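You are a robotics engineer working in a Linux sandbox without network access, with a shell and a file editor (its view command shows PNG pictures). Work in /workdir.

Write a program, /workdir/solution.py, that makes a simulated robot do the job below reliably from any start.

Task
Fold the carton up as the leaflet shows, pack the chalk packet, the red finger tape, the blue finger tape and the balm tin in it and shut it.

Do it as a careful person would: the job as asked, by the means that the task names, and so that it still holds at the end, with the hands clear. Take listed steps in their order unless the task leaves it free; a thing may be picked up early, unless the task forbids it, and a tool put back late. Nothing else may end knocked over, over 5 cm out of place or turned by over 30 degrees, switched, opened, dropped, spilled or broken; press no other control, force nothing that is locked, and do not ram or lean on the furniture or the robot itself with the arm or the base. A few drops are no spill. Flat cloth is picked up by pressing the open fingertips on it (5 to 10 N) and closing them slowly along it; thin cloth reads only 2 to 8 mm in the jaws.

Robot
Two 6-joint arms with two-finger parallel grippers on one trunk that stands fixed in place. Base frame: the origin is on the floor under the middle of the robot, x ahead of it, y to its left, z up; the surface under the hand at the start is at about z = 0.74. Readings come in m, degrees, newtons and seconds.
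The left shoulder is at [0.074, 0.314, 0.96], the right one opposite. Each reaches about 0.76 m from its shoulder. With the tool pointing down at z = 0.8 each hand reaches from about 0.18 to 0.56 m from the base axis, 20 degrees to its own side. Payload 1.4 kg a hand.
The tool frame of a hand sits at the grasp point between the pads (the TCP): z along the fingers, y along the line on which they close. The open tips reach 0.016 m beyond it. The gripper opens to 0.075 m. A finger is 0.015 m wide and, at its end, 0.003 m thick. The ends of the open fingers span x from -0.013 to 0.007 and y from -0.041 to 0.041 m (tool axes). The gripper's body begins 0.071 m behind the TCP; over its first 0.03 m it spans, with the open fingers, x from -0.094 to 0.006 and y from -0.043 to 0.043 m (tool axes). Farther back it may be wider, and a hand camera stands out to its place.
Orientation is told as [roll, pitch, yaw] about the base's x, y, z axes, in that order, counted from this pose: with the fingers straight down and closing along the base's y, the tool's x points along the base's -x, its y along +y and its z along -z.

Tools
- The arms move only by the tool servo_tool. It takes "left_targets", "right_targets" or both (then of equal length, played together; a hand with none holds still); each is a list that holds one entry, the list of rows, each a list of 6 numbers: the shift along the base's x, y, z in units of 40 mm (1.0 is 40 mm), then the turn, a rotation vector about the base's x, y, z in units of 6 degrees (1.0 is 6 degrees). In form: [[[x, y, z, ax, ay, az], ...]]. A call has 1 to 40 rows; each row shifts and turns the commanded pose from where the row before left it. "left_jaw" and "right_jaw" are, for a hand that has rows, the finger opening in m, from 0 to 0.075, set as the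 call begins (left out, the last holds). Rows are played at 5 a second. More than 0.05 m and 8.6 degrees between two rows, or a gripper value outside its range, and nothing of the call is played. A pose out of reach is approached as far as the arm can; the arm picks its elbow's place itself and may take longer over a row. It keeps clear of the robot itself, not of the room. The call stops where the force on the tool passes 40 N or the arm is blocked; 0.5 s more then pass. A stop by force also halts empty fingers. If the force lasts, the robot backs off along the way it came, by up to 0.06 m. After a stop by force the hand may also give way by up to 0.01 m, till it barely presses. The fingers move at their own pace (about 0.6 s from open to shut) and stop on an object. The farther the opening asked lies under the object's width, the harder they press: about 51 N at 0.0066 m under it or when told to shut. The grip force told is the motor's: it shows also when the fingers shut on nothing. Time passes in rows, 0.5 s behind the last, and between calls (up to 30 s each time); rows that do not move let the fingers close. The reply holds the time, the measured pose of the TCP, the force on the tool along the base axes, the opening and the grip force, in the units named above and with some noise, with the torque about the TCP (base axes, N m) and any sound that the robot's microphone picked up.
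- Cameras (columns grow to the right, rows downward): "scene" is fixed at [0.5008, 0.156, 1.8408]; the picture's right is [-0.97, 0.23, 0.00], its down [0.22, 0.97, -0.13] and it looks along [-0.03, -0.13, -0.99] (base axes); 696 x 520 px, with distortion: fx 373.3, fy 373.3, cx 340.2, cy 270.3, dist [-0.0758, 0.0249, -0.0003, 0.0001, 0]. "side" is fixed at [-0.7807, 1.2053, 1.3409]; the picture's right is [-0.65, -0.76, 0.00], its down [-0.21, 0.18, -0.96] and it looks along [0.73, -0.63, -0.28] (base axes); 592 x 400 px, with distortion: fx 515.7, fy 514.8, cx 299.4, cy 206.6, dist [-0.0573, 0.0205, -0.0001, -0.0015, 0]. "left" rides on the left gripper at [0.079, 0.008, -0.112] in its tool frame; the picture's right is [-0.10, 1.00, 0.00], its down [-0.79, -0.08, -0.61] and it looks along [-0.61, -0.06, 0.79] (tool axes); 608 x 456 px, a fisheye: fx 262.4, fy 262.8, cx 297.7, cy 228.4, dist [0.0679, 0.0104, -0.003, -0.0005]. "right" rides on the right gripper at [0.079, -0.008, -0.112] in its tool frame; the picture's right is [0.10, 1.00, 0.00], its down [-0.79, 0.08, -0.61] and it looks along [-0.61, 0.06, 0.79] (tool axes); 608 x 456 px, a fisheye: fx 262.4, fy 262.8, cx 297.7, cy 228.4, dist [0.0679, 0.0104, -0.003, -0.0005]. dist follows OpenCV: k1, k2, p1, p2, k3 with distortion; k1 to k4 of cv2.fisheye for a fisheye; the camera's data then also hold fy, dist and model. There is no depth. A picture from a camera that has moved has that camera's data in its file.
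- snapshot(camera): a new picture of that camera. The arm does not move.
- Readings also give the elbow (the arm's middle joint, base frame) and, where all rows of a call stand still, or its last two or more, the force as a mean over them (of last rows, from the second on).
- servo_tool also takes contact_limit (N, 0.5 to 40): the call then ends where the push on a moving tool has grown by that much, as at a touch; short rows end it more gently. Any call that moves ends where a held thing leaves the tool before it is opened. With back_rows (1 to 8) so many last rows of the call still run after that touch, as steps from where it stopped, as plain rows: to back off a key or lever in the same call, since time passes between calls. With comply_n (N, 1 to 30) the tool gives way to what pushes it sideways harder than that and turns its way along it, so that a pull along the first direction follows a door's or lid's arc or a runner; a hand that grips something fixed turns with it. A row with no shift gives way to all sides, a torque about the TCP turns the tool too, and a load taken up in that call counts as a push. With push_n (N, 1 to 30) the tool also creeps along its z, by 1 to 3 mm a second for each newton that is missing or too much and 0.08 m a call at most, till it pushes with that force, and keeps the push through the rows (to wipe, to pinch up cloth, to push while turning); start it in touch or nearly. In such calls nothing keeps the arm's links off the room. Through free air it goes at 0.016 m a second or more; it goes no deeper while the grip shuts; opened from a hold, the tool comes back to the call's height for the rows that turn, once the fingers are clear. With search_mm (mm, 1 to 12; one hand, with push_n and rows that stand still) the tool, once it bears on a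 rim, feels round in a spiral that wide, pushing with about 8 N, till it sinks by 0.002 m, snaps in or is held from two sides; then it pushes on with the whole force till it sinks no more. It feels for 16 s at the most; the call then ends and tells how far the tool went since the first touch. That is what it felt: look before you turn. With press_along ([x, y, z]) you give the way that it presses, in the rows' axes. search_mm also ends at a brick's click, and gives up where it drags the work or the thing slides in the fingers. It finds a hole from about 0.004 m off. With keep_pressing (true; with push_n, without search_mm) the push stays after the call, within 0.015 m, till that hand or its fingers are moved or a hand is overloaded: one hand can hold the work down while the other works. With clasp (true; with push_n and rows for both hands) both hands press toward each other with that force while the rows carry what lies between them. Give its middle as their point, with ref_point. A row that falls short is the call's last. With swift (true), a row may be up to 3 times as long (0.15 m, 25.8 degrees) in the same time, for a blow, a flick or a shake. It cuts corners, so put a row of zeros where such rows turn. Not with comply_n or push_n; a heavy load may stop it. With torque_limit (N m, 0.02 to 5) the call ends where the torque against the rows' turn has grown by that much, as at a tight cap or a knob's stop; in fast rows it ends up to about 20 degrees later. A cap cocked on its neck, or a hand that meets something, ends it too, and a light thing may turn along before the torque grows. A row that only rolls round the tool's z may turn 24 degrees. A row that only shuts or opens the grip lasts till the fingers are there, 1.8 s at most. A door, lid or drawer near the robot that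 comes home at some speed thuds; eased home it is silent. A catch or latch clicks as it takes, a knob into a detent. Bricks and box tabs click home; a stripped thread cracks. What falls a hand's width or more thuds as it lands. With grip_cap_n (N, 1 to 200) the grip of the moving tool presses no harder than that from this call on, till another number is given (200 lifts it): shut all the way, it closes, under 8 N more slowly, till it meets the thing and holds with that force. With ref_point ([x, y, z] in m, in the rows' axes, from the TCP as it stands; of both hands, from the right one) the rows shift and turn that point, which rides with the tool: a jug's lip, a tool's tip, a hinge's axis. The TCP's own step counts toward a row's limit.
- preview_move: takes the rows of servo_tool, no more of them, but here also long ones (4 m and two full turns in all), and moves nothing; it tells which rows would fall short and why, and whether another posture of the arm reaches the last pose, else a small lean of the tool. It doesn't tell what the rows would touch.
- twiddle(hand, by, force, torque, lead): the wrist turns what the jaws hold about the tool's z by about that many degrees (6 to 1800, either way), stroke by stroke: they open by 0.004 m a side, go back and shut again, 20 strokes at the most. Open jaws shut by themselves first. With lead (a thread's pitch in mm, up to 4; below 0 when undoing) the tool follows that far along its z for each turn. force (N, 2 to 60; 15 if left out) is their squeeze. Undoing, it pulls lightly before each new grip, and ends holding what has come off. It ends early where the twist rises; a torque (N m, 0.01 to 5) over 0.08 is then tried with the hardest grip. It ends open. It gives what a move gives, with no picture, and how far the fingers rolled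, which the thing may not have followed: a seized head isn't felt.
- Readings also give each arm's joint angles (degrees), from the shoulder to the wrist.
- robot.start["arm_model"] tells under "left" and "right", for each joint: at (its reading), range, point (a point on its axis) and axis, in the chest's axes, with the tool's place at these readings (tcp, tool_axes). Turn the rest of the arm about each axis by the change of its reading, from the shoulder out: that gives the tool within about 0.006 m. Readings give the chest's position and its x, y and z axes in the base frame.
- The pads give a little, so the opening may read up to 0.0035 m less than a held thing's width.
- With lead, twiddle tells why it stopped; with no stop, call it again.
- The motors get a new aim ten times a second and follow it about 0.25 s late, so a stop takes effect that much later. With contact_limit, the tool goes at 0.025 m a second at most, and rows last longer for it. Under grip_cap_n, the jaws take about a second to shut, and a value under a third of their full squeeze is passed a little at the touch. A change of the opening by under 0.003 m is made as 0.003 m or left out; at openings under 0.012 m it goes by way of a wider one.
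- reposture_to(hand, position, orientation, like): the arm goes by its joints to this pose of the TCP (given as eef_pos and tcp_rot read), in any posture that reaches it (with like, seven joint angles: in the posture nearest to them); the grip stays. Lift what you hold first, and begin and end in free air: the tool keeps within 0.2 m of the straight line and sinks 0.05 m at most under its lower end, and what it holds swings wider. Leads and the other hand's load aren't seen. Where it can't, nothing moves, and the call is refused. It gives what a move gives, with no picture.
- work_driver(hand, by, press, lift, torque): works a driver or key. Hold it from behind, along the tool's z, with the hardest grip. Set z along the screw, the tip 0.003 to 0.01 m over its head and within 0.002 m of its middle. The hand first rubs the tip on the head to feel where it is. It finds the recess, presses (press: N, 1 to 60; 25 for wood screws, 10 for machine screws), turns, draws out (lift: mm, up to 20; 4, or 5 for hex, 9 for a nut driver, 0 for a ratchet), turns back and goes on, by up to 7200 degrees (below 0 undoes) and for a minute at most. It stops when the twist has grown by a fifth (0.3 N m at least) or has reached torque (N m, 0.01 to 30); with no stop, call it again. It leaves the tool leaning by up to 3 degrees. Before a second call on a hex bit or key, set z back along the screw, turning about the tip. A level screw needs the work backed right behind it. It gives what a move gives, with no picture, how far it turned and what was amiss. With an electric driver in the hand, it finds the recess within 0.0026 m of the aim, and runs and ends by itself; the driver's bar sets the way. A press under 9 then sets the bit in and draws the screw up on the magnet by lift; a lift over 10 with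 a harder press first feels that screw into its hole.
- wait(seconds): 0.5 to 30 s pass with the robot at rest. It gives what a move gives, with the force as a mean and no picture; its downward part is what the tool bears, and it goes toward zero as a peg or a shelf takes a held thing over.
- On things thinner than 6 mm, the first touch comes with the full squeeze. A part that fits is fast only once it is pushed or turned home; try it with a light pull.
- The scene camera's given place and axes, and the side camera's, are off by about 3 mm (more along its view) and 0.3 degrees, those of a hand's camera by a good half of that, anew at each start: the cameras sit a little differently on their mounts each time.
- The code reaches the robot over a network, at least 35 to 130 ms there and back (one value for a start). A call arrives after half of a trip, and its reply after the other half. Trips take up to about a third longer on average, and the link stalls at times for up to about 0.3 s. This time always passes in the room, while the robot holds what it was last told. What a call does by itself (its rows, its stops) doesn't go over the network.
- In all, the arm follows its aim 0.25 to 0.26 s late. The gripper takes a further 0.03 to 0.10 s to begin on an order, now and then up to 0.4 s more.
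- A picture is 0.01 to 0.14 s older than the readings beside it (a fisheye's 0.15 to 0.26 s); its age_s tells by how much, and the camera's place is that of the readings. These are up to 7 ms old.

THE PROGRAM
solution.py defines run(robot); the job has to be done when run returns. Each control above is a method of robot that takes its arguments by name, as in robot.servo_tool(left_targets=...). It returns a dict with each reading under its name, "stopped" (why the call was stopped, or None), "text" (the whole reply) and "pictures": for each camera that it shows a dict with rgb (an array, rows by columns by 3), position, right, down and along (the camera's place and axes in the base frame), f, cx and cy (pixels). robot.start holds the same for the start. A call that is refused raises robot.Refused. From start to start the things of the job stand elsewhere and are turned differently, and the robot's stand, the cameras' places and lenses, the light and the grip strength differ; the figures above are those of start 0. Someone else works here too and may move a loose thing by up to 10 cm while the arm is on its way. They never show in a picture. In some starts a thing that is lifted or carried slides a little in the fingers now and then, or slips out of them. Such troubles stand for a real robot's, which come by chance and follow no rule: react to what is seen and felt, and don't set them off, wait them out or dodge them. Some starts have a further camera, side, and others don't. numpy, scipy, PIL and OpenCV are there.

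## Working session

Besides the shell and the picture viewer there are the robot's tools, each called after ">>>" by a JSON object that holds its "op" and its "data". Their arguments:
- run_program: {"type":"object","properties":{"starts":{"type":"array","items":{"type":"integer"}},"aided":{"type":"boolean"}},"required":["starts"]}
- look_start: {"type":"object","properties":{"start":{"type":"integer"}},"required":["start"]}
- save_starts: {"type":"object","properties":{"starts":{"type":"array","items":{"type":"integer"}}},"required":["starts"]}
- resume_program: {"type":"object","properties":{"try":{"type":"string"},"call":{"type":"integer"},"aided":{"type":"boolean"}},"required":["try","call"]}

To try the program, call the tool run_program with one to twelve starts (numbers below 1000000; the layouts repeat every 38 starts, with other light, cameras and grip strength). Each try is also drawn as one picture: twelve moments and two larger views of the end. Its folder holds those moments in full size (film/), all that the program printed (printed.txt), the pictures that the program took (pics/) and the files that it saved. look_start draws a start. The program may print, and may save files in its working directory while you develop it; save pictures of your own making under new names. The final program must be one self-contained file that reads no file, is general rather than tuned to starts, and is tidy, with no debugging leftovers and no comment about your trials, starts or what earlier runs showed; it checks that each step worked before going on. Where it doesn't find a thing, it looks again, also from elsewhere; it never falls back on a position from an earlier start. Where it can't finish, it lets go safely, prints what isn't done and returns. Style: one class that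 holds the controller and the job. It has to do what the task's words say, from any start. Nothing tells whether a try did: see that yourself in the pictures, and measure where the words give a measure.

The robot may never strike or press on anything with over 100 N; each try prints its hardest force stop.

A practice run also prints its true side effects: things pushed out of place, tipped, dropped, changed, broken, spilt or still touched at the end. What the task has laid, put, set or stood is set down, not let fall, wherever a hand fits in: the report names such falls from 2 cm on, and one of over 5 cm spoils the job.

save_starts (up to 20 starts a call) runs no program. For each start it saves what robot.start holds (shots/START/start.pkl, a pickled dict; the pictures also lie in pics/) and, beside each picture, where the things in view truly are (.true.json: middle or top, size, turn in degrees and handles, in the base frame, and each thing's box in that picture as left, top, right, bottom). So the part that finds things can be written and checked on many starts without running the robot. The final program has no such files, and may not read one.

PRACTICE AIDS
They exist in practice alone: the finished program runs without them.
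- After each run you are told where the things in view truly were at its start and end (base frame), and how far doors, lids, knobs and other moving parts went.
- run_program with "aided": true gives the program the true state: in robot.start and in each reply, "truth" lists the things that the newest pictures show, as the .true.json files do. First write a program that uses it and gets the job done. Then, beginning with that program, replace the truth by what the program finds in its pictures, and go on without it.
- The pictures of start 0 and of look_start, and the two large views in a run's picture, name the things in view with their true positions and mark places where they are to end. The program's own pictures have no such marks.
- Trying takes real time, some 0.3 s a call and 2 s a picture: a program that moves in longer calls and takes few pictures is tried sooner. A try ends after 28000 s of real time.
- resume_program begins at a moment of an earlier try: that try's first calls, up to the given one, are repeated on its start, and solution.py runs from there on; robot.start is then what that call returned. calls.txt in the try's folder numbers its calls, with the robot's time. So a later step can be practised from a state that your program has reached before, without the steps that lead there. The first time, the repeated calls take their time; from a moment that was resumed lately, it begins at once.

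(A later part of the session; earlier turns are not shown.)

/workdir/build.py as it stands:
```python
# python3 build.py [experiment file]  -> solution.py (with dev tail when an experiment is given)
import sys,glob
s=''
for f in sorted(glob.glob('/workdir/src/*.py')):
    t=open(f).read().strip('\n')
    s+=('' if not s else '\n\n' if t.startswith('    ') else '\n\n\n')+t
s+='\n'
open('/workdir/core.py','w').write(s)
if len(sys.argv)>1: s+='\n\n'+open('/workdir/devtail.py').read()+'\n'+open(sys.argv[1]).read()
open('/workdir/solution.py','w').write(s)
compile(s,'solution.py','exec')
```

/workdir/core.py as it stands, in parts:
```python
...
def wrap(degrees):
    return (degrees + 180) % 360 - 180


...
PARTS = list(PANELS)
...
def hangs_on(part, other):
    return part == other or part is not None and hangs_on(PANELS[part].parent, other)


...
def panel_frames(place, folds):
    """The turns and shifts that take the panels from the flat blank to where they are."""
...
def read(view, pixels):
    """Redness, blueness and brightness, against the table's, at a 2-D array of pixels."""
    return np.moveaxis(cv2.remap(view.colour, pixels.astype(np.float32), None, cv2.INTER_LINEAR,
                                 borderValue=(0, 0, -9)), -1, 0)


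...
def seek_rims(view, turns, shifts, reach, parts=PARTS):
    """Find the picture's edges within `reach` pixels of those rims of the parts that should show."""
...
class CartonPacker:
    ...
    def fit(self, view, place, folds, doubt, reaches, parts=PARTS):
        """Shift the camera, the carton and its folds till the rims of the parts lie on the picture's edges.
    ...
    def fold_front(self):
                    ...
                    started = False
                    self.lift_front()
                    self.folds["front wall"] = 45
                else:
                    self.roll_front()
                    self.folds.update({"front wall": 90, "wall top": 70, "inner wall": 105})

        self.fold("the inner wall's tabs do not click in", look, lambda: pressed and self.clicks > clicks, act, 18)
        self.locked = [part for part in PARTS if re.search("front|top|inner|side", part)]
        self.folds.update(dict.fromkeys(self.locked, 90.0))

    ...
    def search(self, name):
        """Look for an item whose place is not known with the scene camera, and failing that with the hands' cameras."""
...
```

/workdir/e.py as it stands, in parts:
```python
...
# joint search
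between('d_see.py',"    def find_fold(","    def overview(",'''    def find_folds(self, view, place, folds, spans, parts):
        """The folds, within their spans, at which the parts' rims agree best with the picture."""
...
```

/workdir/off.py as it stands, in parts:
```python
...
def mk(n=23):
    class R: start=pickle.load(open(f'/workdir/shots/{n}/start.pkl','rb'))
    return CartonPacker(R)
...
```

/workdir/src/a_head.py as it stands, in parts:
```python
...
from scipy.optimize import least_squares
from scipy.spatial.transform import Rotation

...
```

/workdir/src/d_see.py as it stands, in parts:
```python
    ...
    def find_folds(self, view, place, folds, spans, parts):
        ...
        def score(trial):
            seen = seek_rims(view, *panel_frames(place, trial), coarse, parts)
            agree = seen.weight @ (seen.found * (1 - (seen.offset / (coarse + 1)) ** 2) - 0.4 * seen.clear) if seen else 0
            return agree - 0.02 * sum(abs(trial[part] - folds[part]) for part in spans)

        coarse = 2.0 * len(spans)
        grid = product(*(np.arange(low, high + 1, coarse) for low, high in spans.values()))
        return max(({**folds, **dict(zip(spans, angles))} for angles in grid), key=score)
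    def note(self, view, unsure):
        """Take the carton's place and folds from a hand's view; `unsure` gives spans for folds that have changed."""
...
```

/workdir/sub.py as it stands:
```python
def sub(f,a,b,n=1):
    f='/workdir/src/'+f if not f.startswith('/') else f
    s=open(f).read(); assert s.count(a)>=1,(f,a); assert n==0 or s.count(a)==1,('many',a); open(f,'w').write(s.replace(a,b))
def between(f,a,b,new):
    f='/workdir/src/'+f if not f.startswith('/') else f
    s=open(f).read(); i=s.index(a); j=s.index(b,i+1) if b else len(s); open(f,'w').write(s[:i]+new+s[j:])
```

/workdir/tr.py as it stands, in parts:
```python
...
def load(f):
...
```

```bash
cd /workdir && cat pv.py pe.py; cat src/a_shape.py
```

```text
from tr import *
ims=[]
for k in sys.argv[2:]:
    f=glob.glob(f'runs/{sys.argv[1]}/p{int(k):04d}*.pkl')[0]; v,d=load(f)
    ims.append(draw(v,d['place']if 0 else np.r_[d['place']],{**d['folds'],**{k:x for k,x in d['ang'].items() if k in PARTS}},text=f[-11:-4]))
sheet(ims,min(3,len(ims)),sc=.8 if len(ims)>2 else 1)
# draw views with the ESTIMATED state after note(): python3 pe.py RUN_startN:call ...
from tr import *
C=mk(); ims=[]
for a in sys.argv[1:]:
    r,k=a.split(':'); f=glob.glob(f'runs/{r}/p{int(k):04d}*.pkl')[0]; v,d=load(f)
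    c=C; c.place,c.folds=d['place'],dict(d['folds']); c.overview=lambda:0; c.find_carton=lambda *v:(c.place,c.folds); rec=[]
    def fit(*a):
        r=type(c).fit(c,*a); rec.append((r[2],r[0],r[1],a[0].eye,a[0].axes,len(a[4])==4 and a[4][0]==6)); return r
    c.fit=fit
    try: c.note(v,d['unsure'] or {})
    except Fault: pass
    q,place,folds,v.eye,v.axes,_=max((r for r in rec if r[-1]),key=lambda r:r[0])
    print(a,round(q,2),*[f"{''.join(w[0] for w in p.split())}={folds[p]:.0f}/{d['ang'].get(p,0):.0f}" for p in PARTS[1:]])
    ims.append(draw(v,place,folds,text=a[4:]))
sheet(ims,min(2 if len(ims)==4 else 3,len(ims)),sc=.8 if len(ims)>2 else 1)
# The blank, as it lies flat: x runs across it, y toward the lid, from the middle of the base.
# A panel hangs on its parent by a crease that lies `crease` metres `outward` from that middle.
Panel = namedtuple("Panel", "parent outward crease width outline")
CARD = 0.003
SIDE_NAMES = {1: "right", -1: "left"}
# Where a crease is worked: a point on it, the way out over the flat card, the card's width, the camera's side.
Crease = namedtuple("Crease", "at out width camera")


def strip(start, end, half_width, half_end=None):
    half_end = half_end or half_width
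    return [(-half_width, start), (half_width, start), (half_end, end), (-half_end, end)]


def blank():
    panels = {
        "base": Panel(None, Y, 0, 0, strip(-0.0815, 0.0815, 0.0965)),
        "front wall": Panel("base", -Y, 0.0815, 0.0492, strip(-0.0815, -0.1307, 0.0965)),
        "wall top": Panel("front wall", -Y, 0.1307, 0.0067, strip(-0.1307, -0.1374, 0.094)),
        "inner wall": Panel("wall top", -Y, 0.1374, 0.0466, strip(-0.1374, -0.1845, 0.094, 0.091)),
        "back wall": Panel("base", Y, 0.0815, 0.049, strip(0.0815, 0.1304, 0.0965)),
        "lid": Panel("back wall", Y, 0.1304, 0.153, strip(0.1304, 0.2835, 0.092)),
        "flap": Panel("lid", Y, 0.2835, 0.0415, strip(0.2835, 0.325, 0.087, 0.076))}
    for sign, name in SIDE_NAMES.items():
        side = f"{name} side"
        for part, panel in {
            side: Panel("base", sign * X, 0.0965, 0.0492, [
                (0.0965, -0.078), (0.1457, -0.078), (0.1457, 0.078), (0.0965, 0.078)]),
            f"{name} front ear": Panel(side, -Y, 0.078, 0.0595, [
                (0.0985, -0.078), (0.1445, -0.078), (0.143, -0.1165), (0.1325, -0.1375), (0.0985, -0.1375)]),
            f"{name} back ear": Panel(side, Y, 0.078, 0.0565, [
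                (0.0985, 0.078), (0.1445, 0.078), (0.143, 0.118), (0.1325, 0.1345), (0.0985, 0.1345)]),
            f"{name} wing": Panel("lid", sign * X, 0.092, 0.0407, [
                (0.092, 0.136), (0.107, 0.144), (0.121, 0.16), (0.1327, 0.181), (0.1327, 0.261), (0.092, 0.276)]),
        }.items():
            panels[part] = panel._replace(outline=[(sign * x, y) for x, y in panel.outline])
    return panels


def prism(outline, low, high):
    return np.array([(x, y, z) for z in (low, high) for x, y in outline])


def faces(outline):
    """The ten planes (normal, offset) that bound a piece of card; some may repeat."""
    corners = prism(outline, 0, 0)[:len(outline)]
    normals = np.cross(np.roll(corners, -1, 0) - corners, UP)
    normals *= np.sign(((corners - corners.mean(0)) * normals).sum(1))[:, None]
    normals /= np.linalg.norm(normals, axis=1)[:, None]
    planes = np.c_[normals, (normals * corners).sum(1)]
    return np.vstack([np.r_[UP, CARD], np.r_[-UP, 0], np.resize(planes, (6, 4))])


def rims(panels, spacing=0.004):
    """Points along both rims of every panel: rows of place, direction and the panel's number."""
    rows = []
    for number, panel in enumerate(panels.values()):
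        for a, b in zip(np.array(panel.outline), np.roll(panel.outline, -1, 0)):
            count = int(np.linalg.norm(b - a) / spacing)
            rows += [[*(a + (b - a) * (k + 0.5) / count), z, *unit(b - a), 0, number]
                     for k in range(count) for z in (0, CARD)]
    return np.array(rows)


PANELS = blank()
PARTS = list(PANELS)
FACES = np.array([faces(panel.outline) for panel in PANELS.values()])
RIMS = rims(PANELS)


def disc(radius):
    return [(radius * cos(angle), radius * sin(angle)) for angle in range(0, 360, 20)]


def ring(colour):
    return [(colour, prism(disc(0.024), 0, 0.02)), ("ground", prism(disc(0.0135), 0.02, 0.02))]


# The things to pack; a slot is given in the base frame's axes, from the middle of the carton.
Item = namedtuple("Item", "solids height radius round hand slot")
ITEMS = {
    "chalk packet": Item([("white", prism(strip(-0.025, 0.025, 0.0375), 0, 0.024)),
                          ("blue", prism(strip(-0.025, -0.008, 0.0375), 0.024, 0.024))],
                         0.024, 0.045, False, "left", (-0.041, -0.029)),
    "red finger tape": Item(ring("red"), 0.02, 0.024, True, "left", (0.043, -0.03)),
    "blue finger tape": Item(ring("blue"), 0.02, 0.024, True, "right", (-0.038, 0.033)),
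    "balm tin": Item([("green", prism(disc(0.025), 0, 0.02))], 0.02, 0.025, True, "right", (0.038, 0.033))}


def hangs_on(part, other):
    return part == other or part is not None and hangs_on(PANELS[part].parent, other)


CARRIES = np.array([[hangs_on(part, other) for other in PARTS] for part in PARTS])


def panel_frames(place, folds):
    """The turns and shifts that take the panels from the flat blank to where they are."""
    turns, shifts = [about(UP, place[2])], [np.r_[place[:2], TABLE]]
    for part in PARTS[1:]:
        panel = PANELS[part]
        turn, shift = turns[PARTS.index(panel.parent)], shifts[PARTS.index(panel.parent)]
        fold = about(np.cross(panel.outward, UP), folds[part])
        pivot = panel.outward * panel.crease + UP * CARD / 2
        turns.append(turn @ fold)
        shifts.append(shift + turn @ (pivot - fold @ pivot))
    return np.array(turns), np.array(shifts)


def card_solids(folds):
    """The carton as coloured solids, in its own frame."""
    turns, shifts = panel_frames(np.zeros(3), folds)
    return [("card", prism(panel.outline, 0, CARD) @ turn.T + shift - TABLE * UP)
            for panel, turn, shift in zip(PANELS.values(), turns, shifts)]


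def first_hit(eye, targets, turns, shifts):
    """The number of the panel that the eye sees in the direction of each target, or -1."""
    normals = np.einsum("pij,pfj->pfi", turns, FACES[..., :3])
    gap = FACES[..., 3] + np.einsum("pfi,pi->pf", normals, shifts - eye)
    rate = (normals.reshape(-1, 3) @ (targets - eye).T).reshape(*gap.shape, -1)
    reach = gap[..., None] / np.where(rate == 0, 1e-12, rate)
    enter, leave = np.where(rate < 0, reach, 0).max(1), np.where(rate >= 0, reach, np.inf).min(1)
    enter[enter >= leave] = np.inf
    return np.where(np.isfinite(enter.min(0)), enter.argmin(0), -1)


def develop(picture):
    """A view: the camera's data, and the logarithms of red over green, blue over green, and brightness."""
    light = np.log(cv2.GaussianBlur(picture["rgb"].astype(np.float32), (0, 0), 0.7) + 2)
    return SimpleNamespace(
        colour=np.dstack([light[..., 0] - light[..., 1], light[..., 2] - light[..., 1], light.mean(2)]),
        eye=np.array(picture["position"], float),
        axes=square(np.array([picture[way] for way in ("right", "down", "along")]).T),
        focal=np.array([picture["f"], picture.get("fy", picture["f"])]), centre=np.array([picture["cx"], picture["cy"]]),
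        dist=picture.get("dist", [0] * 5), fisheye=picture.get("model") == "fisheye")


def table_colour(view):
    """Whatever a camera's cast, the table is the greenest surface ahead of the robot."""
    colours = read(view, project(view, TABLE_GRID[45:90, 60:260])).reshape(3, -1).T
    colours = colours[colours[:, 2] > np.percentile(colours[:, 2], 90) - 1.2]
    green = -colours[:, :2].sum(1)
    return np.median(colours[green >= np.percentile(green, 85)], 0)


def project(view, points):
    """Pixels of points in the base frame."""
    x, y, z = np.moveaxis((points - view.eye) @ view.axes, -1, 0)
    k = view.dist
    if view.fisheye:
        radius = np.hypot(x, y) + 1e-12
        angle = np.arctan2(radius, z)
        scale = angle * np.polyval([*k[::-1], 1], np.minimum(angle, 1.5) ** 2) / radius
        flat = x * scale, y * scale
    else:
        x, y = np.clip([x, y] / np.maximum(z, 1e-3), -2, 2)
        r2 = x * x + y * y
        scale = np.polyval([k[4], k[1], k[0], 1], r2)
        flat = (x * scale + 2 * k[2] * x * y + k[3] * (r2 + 2 * x * x),
                y * scale + 2 * k[3] * x * y + k[2] * (r2 + 2 * y * y))
    return np.stack(flat, -1) * view.focal + view.centre


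def read(view, pixels):
    """Redness, blueness and brightness, against the table's, at a 2-D array of pixels."""
    return np.moveaxis(cv2.remap(view.colour, pixels.astype(np.float32), None, cv2.INTER_LINEAR,
                                 borderValue=(0, 0, -9)), -1, 0)


def ramp(value, zero, one):
    return np.clip((value - zero) / (one - zero), 0, 1)


def warmth(colour):
    """0 on the table, 1 on card."""
    return (colour[0] - colour[1]) / 0.39


def likeness(colour, kind):
    """How much, from 0 to 1, colours look like a kind of surface."""
    red, blue, bright = colour
    if kind == "ground":
        return np.maximum(likeness(colour, "table"), likeness(colour, "card"))
    return ramp(bright, -1.7, -1.4) * {
        "table": lambda: ramp(abs(red), 0.11, 0.07) * ramp(abs(blue), 0.11, 0.07),
        "card": lambda: ramp(warmth(colour), 0.45, 0.7) * ramp(blue + 0.15 * red, 0.05, 0.01),
        "white": lambda: ramp(abs(red - 0.16), 0.1, 0.06) * ramp(blue, 0, 0.04) * ramp(bright, -0.7, -0.45),
        "blue": lambda: ramp(blue - red, 0.17, 0.33),
        "red": lambda: ramp(red, 0.3, 0.5) * ramp(blue + 0.15 * red, 0.01, 0.05),
        "green": lambda: ramp(red, -0.1, -0.2) * ramp(blue, -0.02, -0.07),
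    }[kind]()


def chart(views, kind):
    """Where on the table's grid any of the views shows a kind of surface."""
    return np.max([cv2.blur(likeness(read(view, project(view, TABLE_GRID)), kind), (3, 3)) for view in views], 0) > 0.6


def patches(mask, width, depth):
    """Those connected patches of a mask on the table's grid that hold a block of this size, in cells."""
    mask = mask.astype(np.uint8)
    labels = cv2.connectedComponents(mask)[1]
    return np.isin(labels, labels[cv2.erode(mask, np.ones((depth, width)), borderValue=0) > 0])


def match(view, solids, around, centre, span, headings, cell, height=0.0):
    """Where on the table, within span of centre, the view best shows coloured convex solids.

    The solids are (kind, corners), later ones hiding earlier ones, and stand on the kind `around`.
    Returns the score, from 0 to 1, and the place (x, y, heading).
    """
    level = TABLE + height
    middle = np.r_[centre[:2], level]
    shadows = []
    for heading in headings:
        corners = [np.r_[centre[:2], TABLE] + solid @ about(UP, heading).T - view.eye for _, solid in solids]
        shadows.append([(view.eye + part / np.maximum(part[:, 2:] / (level - view.eye[2]), 0.1) - middle)[:, :2] / cell
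                        for part in corners])
    band = max(2, round(0.008 / cell))
    half = np.ceil(np.abs(np.vstack(sum(shadows, []))).max(0).clip(0, 0.4 / cell)).astype(int) + band + 1
    room = np.ceil(np.ones(2) * span / cell).astype(int)
    grid = np.stack(np.meshgrid(*[np.arange(-n, n + 1) * cell for n in half + room], 0), -1)[:, :, 0]
    colour = read(view, project(view, middle + grid))
    kinds = list(dict.fromkeys([around] + [kind for kind, _ in solids]))
    maps = [likeness(colour, kind).astype(np.float32) for kind in kinds]
    best = 0, np.r_[centre[:2], headings[0]]
    for heading, shadow in zip(headings, shadows):
        labels = np.zeros(2 * half[::-1] + 1, np.uint8)
        for (kind, _), outline in zip(solids, shadow):
            hull = cv2.convexHull(np.round((outline + half) * 16).astype(np.int32))
            cv2.fillConvexPoly(labels, hull, kinds.index(kind), shift=4)
        near = cv2.dilate(labels, np.ones((2 * band + 1,) * 2)) > 0
        masks = [((labels == number) & near).astype(np.float32) for number in range(len(kinds))]
        score = np.prod([cv2.matchTemplate(seen, mask / max(1, mask.sum()), cv2.TM_CCORR).clip(0)
                         for seen, mask in zip(maps, masks)], 0) ** (1 / len(kinds))
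        _, top, _, where = cv2.minMaxLoc(score)
        if top > best[0]:
            best = top, np.r_[centre[:2] + (where - room) * cell, heading]
    return best


def seek_rims(view, turns, shifts, reach, parts=PARTS):
    """Find the picture's edges within `reach` pixels of those rims of the parts that should show."""
    rims = RIMS[np.isin(RIMS[:, 6], [PARTS.index(part) for part in parts])]
    owner = rims[:, 6].astype(int)
    points = np.einsum("nij,nj->ni", turns[owner], rims[:, :3]) + shifts[owner]
    along = np.einsum("nij,nj->ni", turns[owner], rims[:, 3:6])
    across = np.cross(points - view.eye, along)
    across /= np.linalg.norm(across, axis=1)[:, None] + 1e-12
    hits = np.array([first_hit(view.eye, points + across * step, turns, shifts) for step in (-3e-4, 3e-4)])
    # Card that faces up is brighter than card that stands; against the table its colour tells.
    facing = turns[:, 2, 2] * np.sign(((view.eye - shifts) * turns[:, :, 2]).sum(1))
    shade, outer = np.diff(np.maximum(facing, 0)[hits], axis=0)[0], (hits < 0).any(0)
    sign = np.where(outer, np.sign(hits[1] - hits[0]), np.sign(shade))
    keep = (hits == owner).any(0) & (outer | (abs(shade) > 0.4))
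    if not keep.any():
        return None
    owner, points, along, outer = owner[keep], points[keep], along[keep], outer[keep]
    across = (across * sign[:, None])[keep]
    pixels = project(view, points)
    normal, tangent = ((project(view, points + 1e-4 * way) - pixels) * 1e4 for way in (across, along))
    scale, length = np.linalg.norm(normal, axis=1), np.linalg.norm(tangent, axis=1) + 1e-9
    steps = np.arange(-reach - 3, reach + 3.1, 0.5)
    line = pixels[:, None] + steps[:, None] * (normal / scale[:, None])[:, None]
    colour = np.mean([read(view, line + k * (tangent / length[:, None])[:, None]) for k in (-1.5, 0, 1.5)], 0)
    card, table = likeness(colour, "card"), likeness(colour, "table")
    behind = view.eye[0] + (points - view.eye)[:, 0] * (view.eye[2] - TABLE) / (view.eye - points)[:, 2]
    on_table = (view.bare[0] < behind) & (behind < view.bare[1])
    beyond = np.where(on_table[:, None], table, ramp(warmth(colour), 0.55, 0.35))
    signal = np.where(outer[:, None], warmth(colour) / 0.5, colour[2] / 0.2)
    slope = signal[:, 9:-3] - signal[:, 3:-9]
    strength = slope * card[:, 12:] * np.where(outer[:, None], beyond, card)[:, :-12]
    rows, best = np.arange(len(points)), strength.argmax(1)
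    before, top, after = (slope[rows, np.clip(best + k, 0, slope.shape[1] - 1)] for k in (-1, 0, 1))
    fine = np.clip(0.5 * (after - before) / np.maximum(2 * top - before - after, 1e-6), -1, 1)
    return SimpleNamespace(
        owner=owner, points=points, across=across, scale=scale, pixels=pixels,
        offset=steps[6:-6][best] + fine / 2, found=ramp(strength[rows, best], 0.3, 0.9),
        clear=np.minimum(np.maximum(card, beyond)[:, 0], np.maximum(card, table)[:, -1]),
        weight=np.minimum(1, length / scale * 1.3))
```

```bash
cd /workdir && cat tr.py | head -40; python3 pe.py 135_start113:614 135_start113:650 135_start106:$(grep -m1 -A4 "fold_ear" runs/135_start106/log.txt | tail -2 | grep " ri " | cut -d' ' -f1 | tail -1)
```

```text
from off import *
import glob,time,os
def load(f):
    d=pickle.load(open(f,'rb')); rgb=cv2.imread(f[:-3]+'png')[...,::-1]
    light=np.log(cv2.GaussianBlur(rgb.astype(np.float32),(0,0),.7)+2)
    v=SimpleNamespace(**d['view']); v.colour=np.dstack([light[...,0]-light[...,1],light[...,2]-light[...,1],light.mean(2)])-d['table']; v.rgb=rgb
    if 'seed' in d or os.environ.get('NEW'):
        t=v.colour[(abs(v.colour)<[.06,.06,.8]).all(2)]; v.colour=v.colour-(np.median(t,0) if len(t)>3000 else 0)
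    v.colour=v.colour.astype(np.float32)
    if not hasattr(v,'bare'): v.bare=getattr(v,'edge',0),9
    d['unsure']=pickle.load(open(f[:-3]+'uns','rb')) if os.path.exists(f[:-3]+'uns') else None
    return v,d
def draw(v,place,folds,sc=1,text=''):
    im=np.ascontiguousarray(np.clip(255*(v.rgb[...,::-1]/255.)**.75,0,255).astype(np.uint8)); im=cv2.resize(im,None,fx=sc,fy=sc,interpolation=cv2.INTER_CUBIC)
    s=seek_rims(v,*panel_frames(place,folds),2)
    if s:
        for p,f,cl in zip(s.pixels,s.found,s.clear): cv2.circle(im,tuple(((p+.5)*sc).astype(int).tolist()),1,(0,255,0) if f>.5 else (0,0,255) if cl>.5 else (255,0,0),-1)
    cv2.putText(im,text,(3,16),0,.55,(0,255,255),1)
    return im
def sheet(ims,cols,out='m1.png',sc=1):
    H=max(i.shape[0] for i in ims);W=max(i.shape[1] for i in ims)
    ims=[cv2.copyMakeBorder(i,0,H-i.shape[0],0,W-i.shape[1],0) for i in ims]
    while len(ims)%cols: ims.append(ims[0]*0)
    cv2.imwrite(out,cv2.resize(np.vstack([np.hstack(ims[i:i+cols]) for i in range(0,len(ims),cols)]),None,fx=sc,fy=sc,interpolation=cv2.INTER_AREA))
135_start113:614 0.74 fw=0/0 wt=0/0 iw=0/0 bw=0/0 l=0/0 f=0/0 rs=92/0 rfe=-45/0 rbe=4/0 rw=0/0 ls=90/0 lfe=-19/0 lbe=-17/0 lw=0/0
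135_start113:650 0.73 fw=0/0 wt=0/0 iw=0/0 bw=0/0 l=0/0 f=0/0 rs=92/0 rfe=-45/0 rbe=1/0 rw=0/0 ls=90/0 lfe=-19/0 lbe=-17/0 lw=0/0
135_start106:574 0.81 fw=0/0 wt=0/0 iw=0/0 bw=0/0 l=0/0 f=0/0 rs=93/0 rfe=-40/0 rbe=46/0 rw=0/0 ls=91/0 lfe=-20/0 lbe=-17/0 lw=0/0
```

View /workdir/m1.png

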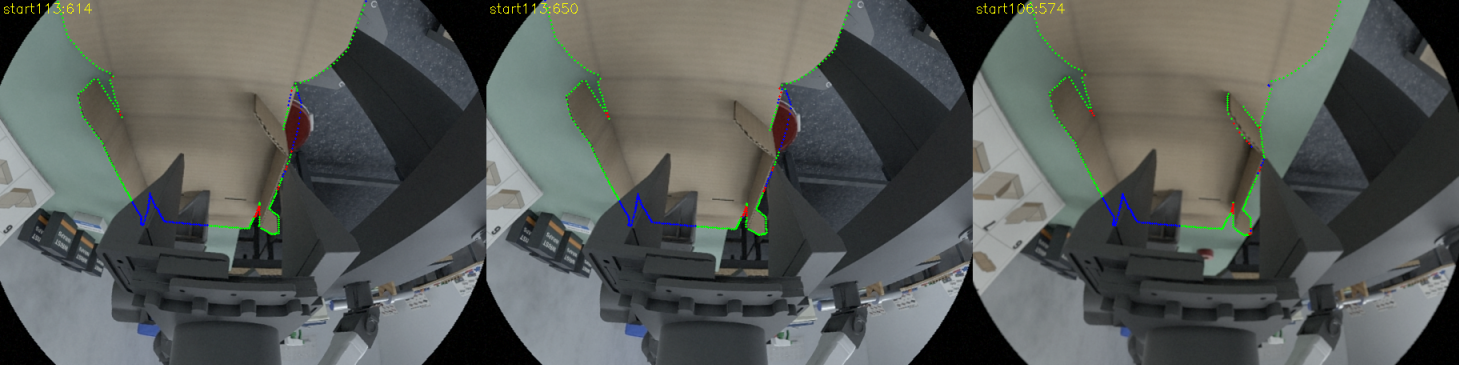

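```bash
cd /workdir && ls *.py | tr '\n' ' '; cat off.py; cat > es.py <<'E'
from tr import *
C=mk()
for a in sys.argv[1:]:
    r,k=a.split(':'); f=glob.glob(f'runs/{r}/p{int(k):04d}*.pkl')[0]; v,d=load(f)
    c=C; un=d['unsure']; part=list(un)[0]
    sure=[p for p in PARTS if p!=part]
    place,folds,_=c.fit(v,d['place'],dict(d['folds']),[0.001,0.2,0.015,4,2],(16,10,6,3),sure)
    o=[]
    for ang in range(-50,121,4):
        s=seek_rims(v,*panel_frames(place,{**folds,part:ang}),2.0,[part])
        if s: o.append(f"{ang}:{s.weight@(s.found*(1-(s.offset/3)**2)):.0f}-{.4*s.weight@s.clear:.0f}")
    print(a,*o)
E
python3 es.py 135_start113:614 135_start106:574
```

```text
an.py build.py cal1.py cal2.py cal3.py cal4.py cam.py core.py ctl.py dbg.py dev.py devtail.py dn.py e.py e1.py ed.py edge.py fit0.py jb.py jl.py kin.py lag.py mock.py mont.py off.py pe.py pn.py pv.py rd.py sf.py sh1.py sides.py sm.py solution.py stops.py sub.py summ.py sv.py sv2.py t1.py t2.py t3.py tab.py tc.py tq.py tr.py vq.py vq2.py vq3.py vt.py x_extra.py import pickle,sys
sys.path.insert(0,'/workdir')
from core import *
np.set_printoptions(precision=3,suppress=True,linewidth=200)
def mk(n=23):
    class R: start=pickle.load(open(f'/workdir/shots/{n}/start.pkl','rb'))
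    return CartonPacker(R)
def feas(c,h,ways):
    q=c.posture(h,ways[0]); m=99; el=0; px=9
    for w in ways:
        if q is None: return None
        q=c.solve(h,w.at-w.turn@w.spot,w.turn,q)
        if q is None: return None
        L=c.arms[h].limits; m=min(m,np.degrees(np.minimum(q-L[:,0],L[:,1]-q))[[0,1,3,4,5]].min()); el=max(el,np.degrees(q[2]))
        p,R=c.chain(h,q)[:2]; px=min(px,*[(p+R@v)[0] for v in([-.044,.075,-.09],[-.044,-.075,-.09],[.1,0,-.12])])
    return round(m),round(el),round(px,2)
def feas(c,h,ways):
    q=c.posture(h,ways[0]); m=99; el=999; px=9
    for w in ways:
        if q is None: return None
        q=c.solve(h,w.at-w.turn@w.spot,w.turn,q)
        if q is None: return None
        L=c.arms[h].limits; m=min(m,np.degrees(np.minimum(q-L[:,0],L[:,1]-q))[[0,1,3,4,5]].min()); el=min(el,np.degrees(q[2]))
        p,R=c.chain(h,q)[:2]; px=min(px,*[(p+R@v)[0] for v in([-.044,.075,-.09],[-.044,-.075,-.09],[.1,0,-.12])])
    return f'{m:.0f},{el:.0f},{px:.2f}'
135_start113:614 -50:1-0 -46:1-0 -42:1-0 -38:2-0 -34:2-0 -30:2-0 -26:2-0 -22:2-0 -18:2-0 -14:2-1 -10:3-1 -6:4-1 -2:7-2 2:10-2 6:10-5 10:6-6 14:5-8 18:6-13 22:2-11 26:2-11 30:1-11 34:2-11 38:4-11 42:10-10 46:15-9 50:8-9 54:6-9 58:3-9 62:2-8 66:1-9 70:0-9 74:0-8 78:0-8 82:0-11 86:1-11 90:1-11 94:1-9 98:1-8 102:1-8 106:1-8 110:0-8 114:0-8 118:0-8
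135_start106:574 -50:0-15 -46:0-16 -42:0-16 -38:0-14 -34:0-13 -30:0-13 -26:0-13 -22:1-13 -18:1-13 -14:1-13 -10:1-13 -6:1-13 -2:2-13 2:3-12 6:4-12 10:5-12 14:6-12 18:10-14 22:14-16 26:12-14 30:11-14 34:12-15 38:13-14 42:18-13 46:24-13 50:18-13 54:14-13 58:11-12 62:11-12 66:2-8 70:2-8 74:1-9 78:1-9 82:1-9 86:1-10 90:1-11 94:1-8 98:1-8 102:0-8 106:0-8 110:0-8 114:0-8 118:0-8
```

```bash
cd /workdir && cat vq3.py; echo ------; cat vt.py; ls -d runs/*_start* | wc -l; for r in 099 108 123; do ls runs/${r}_start*/*.uns | wc -l; done
```

```text
import pickle,numpy as np
R=pickle.load(open('/workdir/vq2.pkl','rb'))
print(np.percentile([max(x['q'] for x in rec) for rec in R],[0.5,1,5,25,50]).round(2))
for rec in R:
    b=max(x['q'] for x in rec)
    for i,r in enumerate(rec):
        if (r['q']==b and (b<.52)) or (r['pos']>10 or r['yaw']>3) and r['q']>.35:
            print(r['f'],i,f"q={r['q']:.2f} n={r['n']:.0f} dp={r['dp']:.0f} dy={r['dy']:.1f} | pos={r['pos']:.0f} yaw={r['yaw']:.0f} e={r['e']:.0f} eo={r['eo'][0]:.0f} {r['eo'][1]}",*[''.join(w[0] for w in p.split()) for p in r['u']], 'best=%.2f'%b)
------
# vision regression on saved notes: python3 vt.py RUNGLOB [all]
from tr import *
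import re
def ab(n): return ''.join(w[0] for w in n.split())
C=mk()
def one(f):
    v,d=load(f[:-3]+'pkl'); u=d['unsure']
    if not d['truth'] or not(u or len(sys.argv)>2): return None
    log=open(os.path.dirname(f)+'/log.txt').read(); m=re.search(r'edge (\S+)',log); v.edge=float(m[1])+.012 if m else .25
    c=C; c.place,c.folds=d['place'],dict(d['folds']); c.overview=lambda:0; c.find_carton=lambda *v:(c.place,c.folds)
    def fit(*a):
        r=type(c).fit(c,*a); c.quality=0,r[2]; return r
    c.fit=fit
    try: c.note(v,u); ok=True
    except Fault: ok=False
    seen={t['name'][7:].replace('lid flap','flap').replace('lid wing','wing') for t in d['truth'] if 'now' in t}
    e={p:(c.folds[p],d['ang'][p]) for p in u if p in seen}
    return f,ok,c.quality,e
if __name__=='__main__':
    from multiprocessing import Pool
    R=[r for r in Pool().map(one,sorted(glob.glob(f'runs/{sys.argv[1]}/p*.uns'))) if r]
    E=np.array([a-b for r in R for a,b in r[3].values()]); print(len(R),'n',len(E),'med',np.median(abs(E)).round(2),'>4:',(abs(E)>4).sum(),'>8:',(abs(E)>8).sum(),'q',np.percentile([r[2][1] for r in R],[1,10,50]).round(2))
    for f,ok,q,e in R:
        bad={ab(p):f'{a:.0f}/{b:.0f}' for p,(a,b) in e.items() if abs(a-b)>(8 if b>=0 else 12)}
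        if bad or not ok: print(f[5:-4].replace('_start',':'),'' if ok else 'FAIL',f'{q[0]:.0f},{q[1]:.2f}',*[f'{k}={v}' for k,v in bad.items()])
193
615
619
583
```

```bash
cd /workdir && cat > fs1.py <<'E'
from tr import *
from scipy.spatial import cKDTree
C=mk()
def one(f):
    v,d=load(f[:-3]+'pkl'); u=d['unsure']
    if not u or len(u)==2: return []
    seen={t['name'][7:].replace('lid flap','flap').replace('lid wing','wing') for t in d['truth'] if 'now' in t}
    truth={p:d['ang'][p] for p in u if p in seen}
    if '135_start113' in f and 600<int(f[-10:-6])<745: truth={'right back ear':52}
    part=list(u)[0]
    if part not in truth: return []
    carried=lambda roots:[p for p in PARTS if any(hangs_on(p,r) for r in roots)]
    sure=[p for p in PARTS if p not in carried(u)]
    place,folds,q=C.fit(v,d['place'],dict(d['folds']),[0.001,0.2,0.015,4,2],(16,10,6,3),sure)
    if d['tplace'] is not None and abs(wrap(place[2]-d['tplace'][2]))>3: return []
    later=carried(list(u)[1:]); parts=[p for p in carried([part]) if p not in later]
    s0=seek_rims(v,*panel_frames(place,folds),2,sure)
    tree=cKDTree(s0.pixels)
    rows=[]
    for ang in np.arange(u[part][0],u[part][1]+1,2.):
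        s=seek_rims(v,*panel_frames(place,{**folds,part:ang}),2.0,parts)
        if s is None: rows.append((ang,np.zeros((6,0)))); continue
        inpic=read(v,s.pixels[None])[2,0]>-3
        rows.append((ang,np.array([s.weight,s.found,s.offset,s.clear,tree.query(s.pixels)[0],inpic],np.float32)))
    return [(f[5:-4],part,truth[part],folds[part],rows)]
if __name__=='__main__':
    from multiprocessing import Pool
    F=sum((sorted(glob.glob(f'runs/{r}_start*/p*.uns')) for r in ('099','108','123')),[])+sorted(glob.glob('runs/135_start113/p*.uns'))
    R=sum(Pool().map(one,F,8),[]); pickle.dump(R,open('fs1.pkl','wb')); print(len(R))
E
cat > fs2.py <<'E'
import pickle,numpy as np,sys
R=pickle.load(open('fs1.pkl','rb'))
ramp=lambda v,a,b:np.clip((v-a)/(b-a),0,1)
def ev(name,fn,show=6):
    M=[]
    for f,part,t,prev,rows in R:
        a=np.array([r[0] for r in rows]); s=np.array([fn(*r[1]) for r in rows])-.02*abs(a-prev)
        good=abs(a-t)<=7; bad=abs(a-t)>14
        if good.any() and bad.any(): M.append((s[good].max()-s[bad].max(),f,''.join(w[0] for w in part.split()),t,a[bad][s[bad].argmax()]))
    M.sort(); m=np.array([x[0] for x in M])
    print(name,len(M),'<0:',(m<0).sum(),'<2:',(m<2).sum(),'<4:',(m<4).sum(),'pct',np.percentile(m,[1,3,10,50]).round(1))
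    print('    ',*[f"{x[1].replace('_start',':').replace('/p',':')[:-2]} {x[2]} {x[3]:.0f}>{x[4]:.0f} {x[0]:.1f};" for x in M[:show]])
fo=lambda f,o:f*(1-(o/3)**2)
ev('now',lambda w,f,o,c,d,i:w@(fo(f,o)-.4*c),14)
for k in .1,.2,.3: ev(f'floor{k}',lambda w,f,o,c,d,i:w@(fo(f,o)-np.maximum(.4*c,k*i)))
for a,b in (1,4),(2,6): ev(f'taken{a}{b}',lambda w,f,o,c,d,i:(w*ramp(d,a,b))@(fo(f,o)-.4*c))
for k in .1,.2: ev(f'both{k}',lambda w,f,o,c,d,i:(w*ramp(d,2,6))@(fo(f,o)-np.maximum(.4*c,k*i)))
for k in .2,.3: ev(f'clear{k}',lambda w,f,o,c,d,i:w@(fo(f,o)-k*c))
for k in .2,.3: ev(f'flat{k}',lambda w,f,o,c,d,i:w@(fo(f,o)-k*i))
E
export OMP_NUM_THREADS=1; time python3 fs1.py && python3 fs2.py
```

```text
880
now 880 <0: 54 <2: 63 <4: 86 pct [-6.  -3.6  4.2 15.8]
     099:50:1115 iw 2>18 -18.1; 099:50:1146 iw 3>20 -16.4; 099:50:1084 iw 1>16 -16.0; 099:41:0675 rs 22>36 -8.5; 123:75:0389 ls 19>34 -7.8; 123:71:0372 ls 18>32 -7.7; 108:59:1111 iw 7>22 -6.5; 108:59:1279 iw 7>22 -6.4; 108:59:1090 iw 7>22 -6.0; 108:59:1195 iw 7>22 -6.0; 108:59:1237 iw 6>22 -5.9; 108:59:1216 iw 7>22 -5.7; 123:67:0854 iw 29>14 -5.5; 135:113:0614 rbe 52>4 -5.3;
floor0.1 880 <0: 42 <2: 56 <4: 75 pct [-5.7 -2.2  4.8 16.1]
     099:50:1115 iw 2>18 -17.4; 099:50:1146 iw 3>20 -15.6; 099:50:1084 iw 1>16 -14.4; 099:41:0675 rs 22>36 -7.4; 123:71:0372 ls 18>32 -6.6; 123:75:0389 ls 19>34 -6.2;
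floor0.2 880 <0: 34 <2: 49 <4: 70 pct [-4.8 -1.   5.4 16.4]
     099:50:1115 iw 2>18 -16.1; 099:50:1146 iw 3>20 -14.4; 099:50:1084 iw 1>16 -12.6; 123:67:0854 iw 29>14 -6.4; 108:59:1279 iw 7>22 -5.8; 108:59:1090 iw 7>22 -5.8;
floor0.3 880 <0: 24 <2: 36 <4: 56 pct [-3.8  0.4  6.1 16.5]
     099:50:1115 iw 2>18 -14.7; 099:50:1146 iw 3>20 -13.0; 099:50:1084 iw 1>16 -11.1; 123:67:0854 iw 29>14 -6.9; 108:59:1279 iw 7>22 -5.3; 108:59:1090 iw 7>22 -5.2;
taken14 880 <0: 46 <2: 52 <4: 77 pct [-5.6 -3.3  4.8 15.8]
     099:50:1115 iw 2>18 -18.1; 099:50:1146 iw 3>20 -16.4; 099:50:1084 iw 1>16 -16.0; 108:59:1111 iw 7>22 -6.5; 108:59:1279 iw 7>22 -6.4; 108:59:1090 iw 7>22 -6.0;
taken26 880 <0: 39 <2: 50 <4: 78 pct [-5.6 -2.4  4.7 15.9]
     099:50:1115 iw 2>18 -18.1; 099:50:1146 iw 3>20 -16.3; 099:50:1084 iw 1>16 -15.9; 108:59:1111 iw 7>22 -6.5; 108:59:1279 iw 7>22 -6.3; 108:59:1090 iw 7>22 -6.0;
both0.1 880 <0: 35 <2: 44 <4: 66 pct [-4.8 -1.4  5.5 16.2]
     099:50:1115 iw 2>18 -17.3; 099:50:1146 iw 3>20 -15.5; 099:50:1084 iw 1>16 -14.4; 108:59:1279 iw 7>22 -6.1; 123:67:0854 iw 29>14 -6.0; 108:59:1090 iw 7>22 -5.8;
both0.2 880 <0: 25 <2: 38 <4: 57 pct [-4.3  0.2  6.  16.4]
     099:50:1115 iw 2>18 -16.1; 099:50:1146 iw 3>20 -14.3; 099:50:1084 iw 1>16 -12.6; 123:67:0854 iw 29>14 -6.5; 108:59:1090 iw 7>22 -5.7; 108:59:1279 iw 7>22 -5.7;
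clear0.2 880 <0: 51 <2: 67 <4: 93 pct [-12.8  -6.8   3.6  16.1]
     099:50:1115 iw 2>18 -24.6; 099:50:1146 iw 3>20 -22.7; 099:50:1084 iw 1>16 -21.7; 123:67:0854 iw 29>14 -15.2; 108:59:1279 iw 7>22 -14.3; 108:59:1090 iw 7>22 -14.2;
clear0.3 880 <0: 52 <2: 68 <4: 86 pct [-9.4 -5.2  4.3 16.4]
     099:50:1115 iw 2>18 -21.3; 099:50:1146 iw 3>20 -19.5; 099:50:1084 iw 1>16 -18.9; 108:59:1279 iw 7>22 -10.4; 123:67:0854 iw 29>14 -10.4; 108:59:1090 iw 7>22 -10.1;
flat0.2 880 <0: 45 <2: 53 <4: 72 pct [-11.2  -3.6   5.   16.6]
     099:50:1115 iw 2>18 -22.3; 099:50:1146 iw 3>20 -20.4; 099:50:1084 iw 1>16 -18.8; 123:67:0854 iw 29>14 -15.9; 108:59:1090 iw 7>22 -13.2; 108:59:1279 iw 7>22 -13.0;
flat0.3 880 <0: 31 <2: 41 <4: 61 pct [-6.8 -1.1  6.  16.7]
     099:50:1115 iw 2>18 -18.0; 099:50:1146 iw 3>20 -16.1; 099:50:1084 iw 1>16 -14.5; 123:67:0854 iw 29>14 -11.5; 108:59:1090 iw 7>22 -8.8; 108:59:1279 iw 7>22 -8.6;
real	1m3.597s
user	1m59.842s
sys	0m3.083s
```

```bash
cd /workdir && sed -i '/^ev(.now/,$d' fs2.py && cat >> fs2.py <<'E'
R=[r for r in R if r[1]!='inner wall']
ev('now',lambda w,f,o,c,d,i:w@(fo(f,o)-.4*c),10)
for k in .3,.4: ev(f'floor{k}',lambda w,f,o,c,d,i:w@(fo(f,o)-np.maximum(.4*c,k*i)),10)
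for k in .3,.4: ev(f'both{k}',lambda w,f,o,c,d,i:(w*ramp(d,2,6))@(fo(f,o)-np.maximum(.4*c,k*i)),10)
ev(f'all.4',lambda w,f,o,c,d,i:w@(fo(f,o)-.4),10)
ev(f'mix',lambda w,f,o,c,d,i:w@(fo(f,o)-.3-.15*c),10)
ev(f'mix2',lambda w,f,o,c,d,i:w@(fo(f,o)-.3*i-.15*c),10)
ev(f'mix3',lambda w,f,o,c,d,i:w@(fo(f,o)-.35*i-.15*c),10)
E
python3 fs2.py | cut -c1-420
```

```text
now 773 <0: 38 <2: 45 <4: 55 pct [-4.4 -1.9  5.7 16. ]
     099:41:0675 rs 22>36 -8.5; 123:75:0389 ls 19>34 -7.8; 123:71:0372 ls 18>32 -7.7; 135:113:0614 rbe 52>4 -5.3; 123:66:0427 ls 18>34 -4.9; 108:46:0372 ls 16>32 -4.9; 123:70:0336 ls 20>34 -4.9; 123:68:0380 ls 20>36 -4.8; 123:71:0467 rs 22>36 -4.2; 108:59:0532 ls 17>32 -4.2;
floor0.3 773 <0: 9 <2: 20 <4: 34 pct [-0.2  2.7  8.  17.3]
     123:71:0372 ls 18>32 -4.1; 099:41:0675 rs 22>36 -3.6; 123:75:0389 ls 19>34 -2.9; 108:52:1349 f 20>4 -1.8; 123:66:0427 ls 18>34 -0.9; 108:61:1255 f 20>2 -0.9; 123:68:0380 ls 20>36 -0.7; 123:70:0336 ls 20>34 -0.3; 135:113:0614 rbe 52>4 -0.1; 108:59:0532 ls 17>32 0.0;
floor0.4 773 <0: 5 <2: 11 <4: 23 pct [ 1.5  4.1  8.5 17.4]
     123:71:0372 ls 18>32 -2.4; 099:41:0675 rs 22>36 -1.5; 108:52:1349 f 20>4 -1.3; 123:75:0389 ls 19>34 -1.0; 108:61:1255 f 20>2 -0.4; 123:68:0380 ls 20>36 1.0; 123:66:0427 ls 18>34 1.0; 108:51:1138 f 21>6 1.4; 135:113:0614 rbe 52>4 1.6; 123:70:0336 ls 20>34 1.7;
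both0.3 773 <0: 7 <2: 12 <4: 25 pct [ 0.6  3.5  8.3 17.1]
     108:52:1349 f 20>4 -1.9; 123:68:0380 ls 20>36 -1.2; 108:61:1255 f 20>2 -1.0; 108:59:0532 ls 17>32 -0.9; 099:39:0386 ls 21>36 -0.6; 123:73:0360 ls 20>36 -0.2; 108:61:0387 ls 18>34 -0.1; 123:67:0389 ls 17>32 0.5; 108:51:1138 f 21>0 0.6; 108:62:0408 ls 19>34 1.0;
both0.4 773 <0: 2 <2: 10 <4: 18 pct [ 1.4  4.6  8.7 17.4]
     108:52:1349 f 20>4 -1.4; 108:61:1255 f 20>2 -0.5; 123:68:0380 ls 20>36 0.5; 099:39:0386 ls 21>36 1.0; 099:49:1342 rw 95>110 1.0; 108:59:0532 ls 17>32 1.1; 108:51:1138 f 21>0 1.2; 099:60:0668 lbe 46>2 1.3; 108:61:0387 ls 18>34 1.4; 123:73:0360 ls 20>36 1.8;
all.4 773 <0: 5 <2: 11 <4: 23 pct [ 1.5  4.1  8.5 17.4]
     123:71:0372 ls 18>32 -2.4; 099:41:0675 rs 22>36 -1.5; 108:52:1349 f 20>4 -1.3; 123:75:0389 ls 19>34 -1.0; 108:61:1255 f 20>2 -0.4; 123:68:0380 ls 20>36 1.0; 123:66:0427 ls 18>34 1.0; 108:51:1138 f 21>6 1.4; 135:113:0614 rbe 52>4 1.6; 123:70:0336 ls 20>34 1.7;
mix 773 <0: 4 <2: 19 <4: 32 pct [ 0.8  2.4  8.  17.2]
     123:71:0372 ls 18>32 -2.4; 099:41:0675 rs 22>36 -2.0; 123:75:0389 ls 19>34 -1.7; 135:113:0614 rbe 52>4 -1.0; 108:52:1349 f 20>4 0.1; 123:68:0380 ls 20>36 0.4; 135:113:0686 rbe 52>4 0.8; 123:70:0336 ls 20>34 0.8; 123:66:0427 ls 18>34 0.8; 108:61:1255 f 20>2 0.9;
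mix2 773 <0: 4 <2: 19 <4: 32 pct [ 0.8  2.4  8.  17.2]
     123:71:0372 ls 18>32 -2.4; 099:41:0675 rs 22>36 -2.0; 123:75:0389 ls 19>34 -1.7; 135:113:0614 rbe 52>4 -1.0; 108:52:1349 f 20>4 0.1; 123:68:0380 ls 20>36 0.4; 135:113:0686 rbe 52>4 0.8; 123:70:0336 ls 20>34 0.8; 123:66:0427 ls 18>34 0.8; 108:61:1255 f 20>2 0.9;
mix3 773 <0: 2 <2: 12 <4: 29 pct [ 1.9  3.6  8.2 17. ]
     135:113:0614 rbe 52>4 -0.9; 123:71:0372 ls 18>32 -0.3; 099:41:0675 rs 22>36 0.1; 123:75:0389 ls 19>34 0.4; 135:113:0686 rbe 52>4 0.8; 135:113:0740 rbe 52>4 1.0; 099:60:0668 lbe 46>4 1.4; 135:113:0650 rbe 52>2 1.9; 135:113:0668 rbe 52>2 1.9; 108:52:1349 f 20>4 2.0;
```

```bash
cd /workdir && cat > vt2.py <<'E'
# note() regression: python3 vt2.py OUT
from tr import *
ab=lambda n:''.join(w[0] for w in n.split())
C=mk()
def one(f):
    v,d=load(f[:-3]+'pkl'); u=d['unsure']
    if not u: return None
    seen={t['name'][7:].replace('lid flap','flap').replace('lid wing','wing') for t in d['truth'] if 'now' in t}
    truth={p:d['ang'][p] for p in u if p in seen}
    if '135_start113' in f and 600<int(f[-10:-6])<745: truth={'right back ear':52}
    if not truth: return None
    c=C; c.place,c.folds=d['place'],dict(d['folds']); c.overview=lambda:0; c.find_carton=lambda *v:(c.place,c.folds); c.misses=0
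    c.locked=[p for p in PARTS if c.folds[p]==90.0 and re.search("front|top|inner|side",p)] if c.folds['inner wall']==90.0 else []
    try: c.note(v,u); ok=True
    except Fault: ok=False
    return f[5:-6].replace('_start',':').replace('/p',':'),ok,{ab(p):(c.folds[p],t) for p,t in truth.items()}
if __name__=='__main__':
    from multiprocessing import Pool
    F=sum((sorted(glob.glob(f'runs/{r}_start*/p*.uns')) for r in ('099','108','123')),[])+sorted(glob.glob('runs/135_start113/p*.uns'))
    pickle.dump([r for r in Pool().map(one,F,8) if r],open(sys.argv[1],'wb'))
E
cat > vt3.py <<'E'
import pickle,sys,collections
A,B=(pickle.load(open(f,'rb')) for f in sys.argv[1:3])
bad=lambda r:{p:f'{a:.0f}/{t:.0f}' for p,(a,t) in r[2].items() if abs(a-t)>(7 if t>=0 else 12)}
for R in A,B: print(len(R),'fail',sum(not r[1] for r in R),dict(collections.Counter(p for r in R for p in bad(r))))
for a,b in zip(A,B):
    if set(bad(b))-set(bad(a)) or a[1] and not b[1]: print('worse',b[0],b[1],bad(b))
print('still',*[f'{b[0]} {bad(b)}'.replace("'",'') for b in B if set(bad(b))-{'iw','fw'}][:40])
E
export OMP_NUM_THREADS=1; python3 build.py; time python3 vt2.py vA.pkl
cat > ed.py <<'E'
from sub import *
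sub('d_see.py','''            agree = seen.weight @ (seen.found * (1 - (seen.offset / (coarse + 1)) ** 2) - 0.4 * seen.clear) if seen else 0
            return agree - 0.02 * sum(abs(trial[part] - folds[part]) for part in spans)

        coarse = 2.0 * len(spans)
''','''            change = 0.02 * sum(abs(trial[part] - folds[part]) for part in spans)
            if seen is None:
                return -change
            weight = seen.weight * ramp(taken.query(seen.pixels)[0], 2, 6)      # another part's edge tells nothing
            return weight @ (seen.found * (1 - (seen.offset / (coarse + 1)) ** 2) - 0.4) - change

        others = seek_rims(view, *panel_frames(place, folds), 2, [part for part in PARTS if part not in parts])
        taken, coarse = KDTree(others.pixels if others else np.zeros((1, 2))), 2.0 * len(spans)
''')
sub('a_head.py','from scipy.spatial.transform import Rotation','from scipy.spatial import KDTree\nfrom scipy.spatial.transform import Rotation')
E
python3 ed.py && python3 build.py && python3 vt2.py vB.pkl && python3 vt3.py vA.pkl vB.pkl | cut -c1-1500
```

```text
1011 fail 0 {'iw': 109, 'l': 11, 'ls': 6, 'rs': 1, 'f': 3, 'rbe': 9}
1011 fail 0 {'iw': 116, 'l': 18, 'ls': 2, 'f': 3, 'rbe': 3}
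worse 099:40:1762 True {'l': '75/93'}
worse 099:49:2100 True {'l': '71/94'}
worse 108:46:1857 True {'l': '75/95'}
worse 108:48:0809 True {'iw': '16/9'}
worse 108:51:0777 True {'iw': '21/8'}
worse 108:52:1073 True {'iw': '92/103'}
worse 108:59:1132 True {'iw': '15/7'}
worse 108:59:1153 True {'iw': '15/7'}
worse 108:59:1279 True {'iw': '17/7'}
worse 108:62:0852 True {'iw': '19/10'}
worse 108:62:1763 True {'l': '71/94'}
worse 123:66:1796 True {'l': '79/94'}
worse 123:67:0854 True {'iw': '21/29'}
worse 123:71:1662 True {'l': '72/94'}
worse 123:72:1878 True {'l': '72/93'}
worse 123:75:1829 True {'l': '71/95'}
still 099:40:1705 {l: 75/94} 099:40:1724 {l: 75/94} 099:40:1743 {l: 75/93} 099:40:1762 {l: 75/93} 099:41:0498 {ls: 24/17} 099:49:2100 {l: 71/94} 108:46:1857 {l: 75/95} 108:51:1138 {f: 12/21} 108:54:1315 {f: 10/18} 108:55:1209 {f: 12/20} 108:62:1763 {l: 71/94} 123:65:1841 {l: 72/94} 123:65:1860 {l: 78/95} 123:65:1879 {l: 78/94} 123:65:1898 {l: 78/95} 123:65:1917 {l: 79/94} 123:66:1777 {l: 78/94} 123:66:1796 {l: 79/94} 123:69:1886 {l: 78/94} 123:71:1662 {l: 72/94} 123:72:1878 {l: 72/93} 123:75:0389 {ls: 26/19} 123:75:1829 {l: 71/95} 135:113:0614 {rbe: 45/52} 135:113:0722 {rbe: 59/52} 135:113:0740 {rbe: 59/52}
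real	2m29.054s
user	4m49.740s
sys	0m3.384s
```

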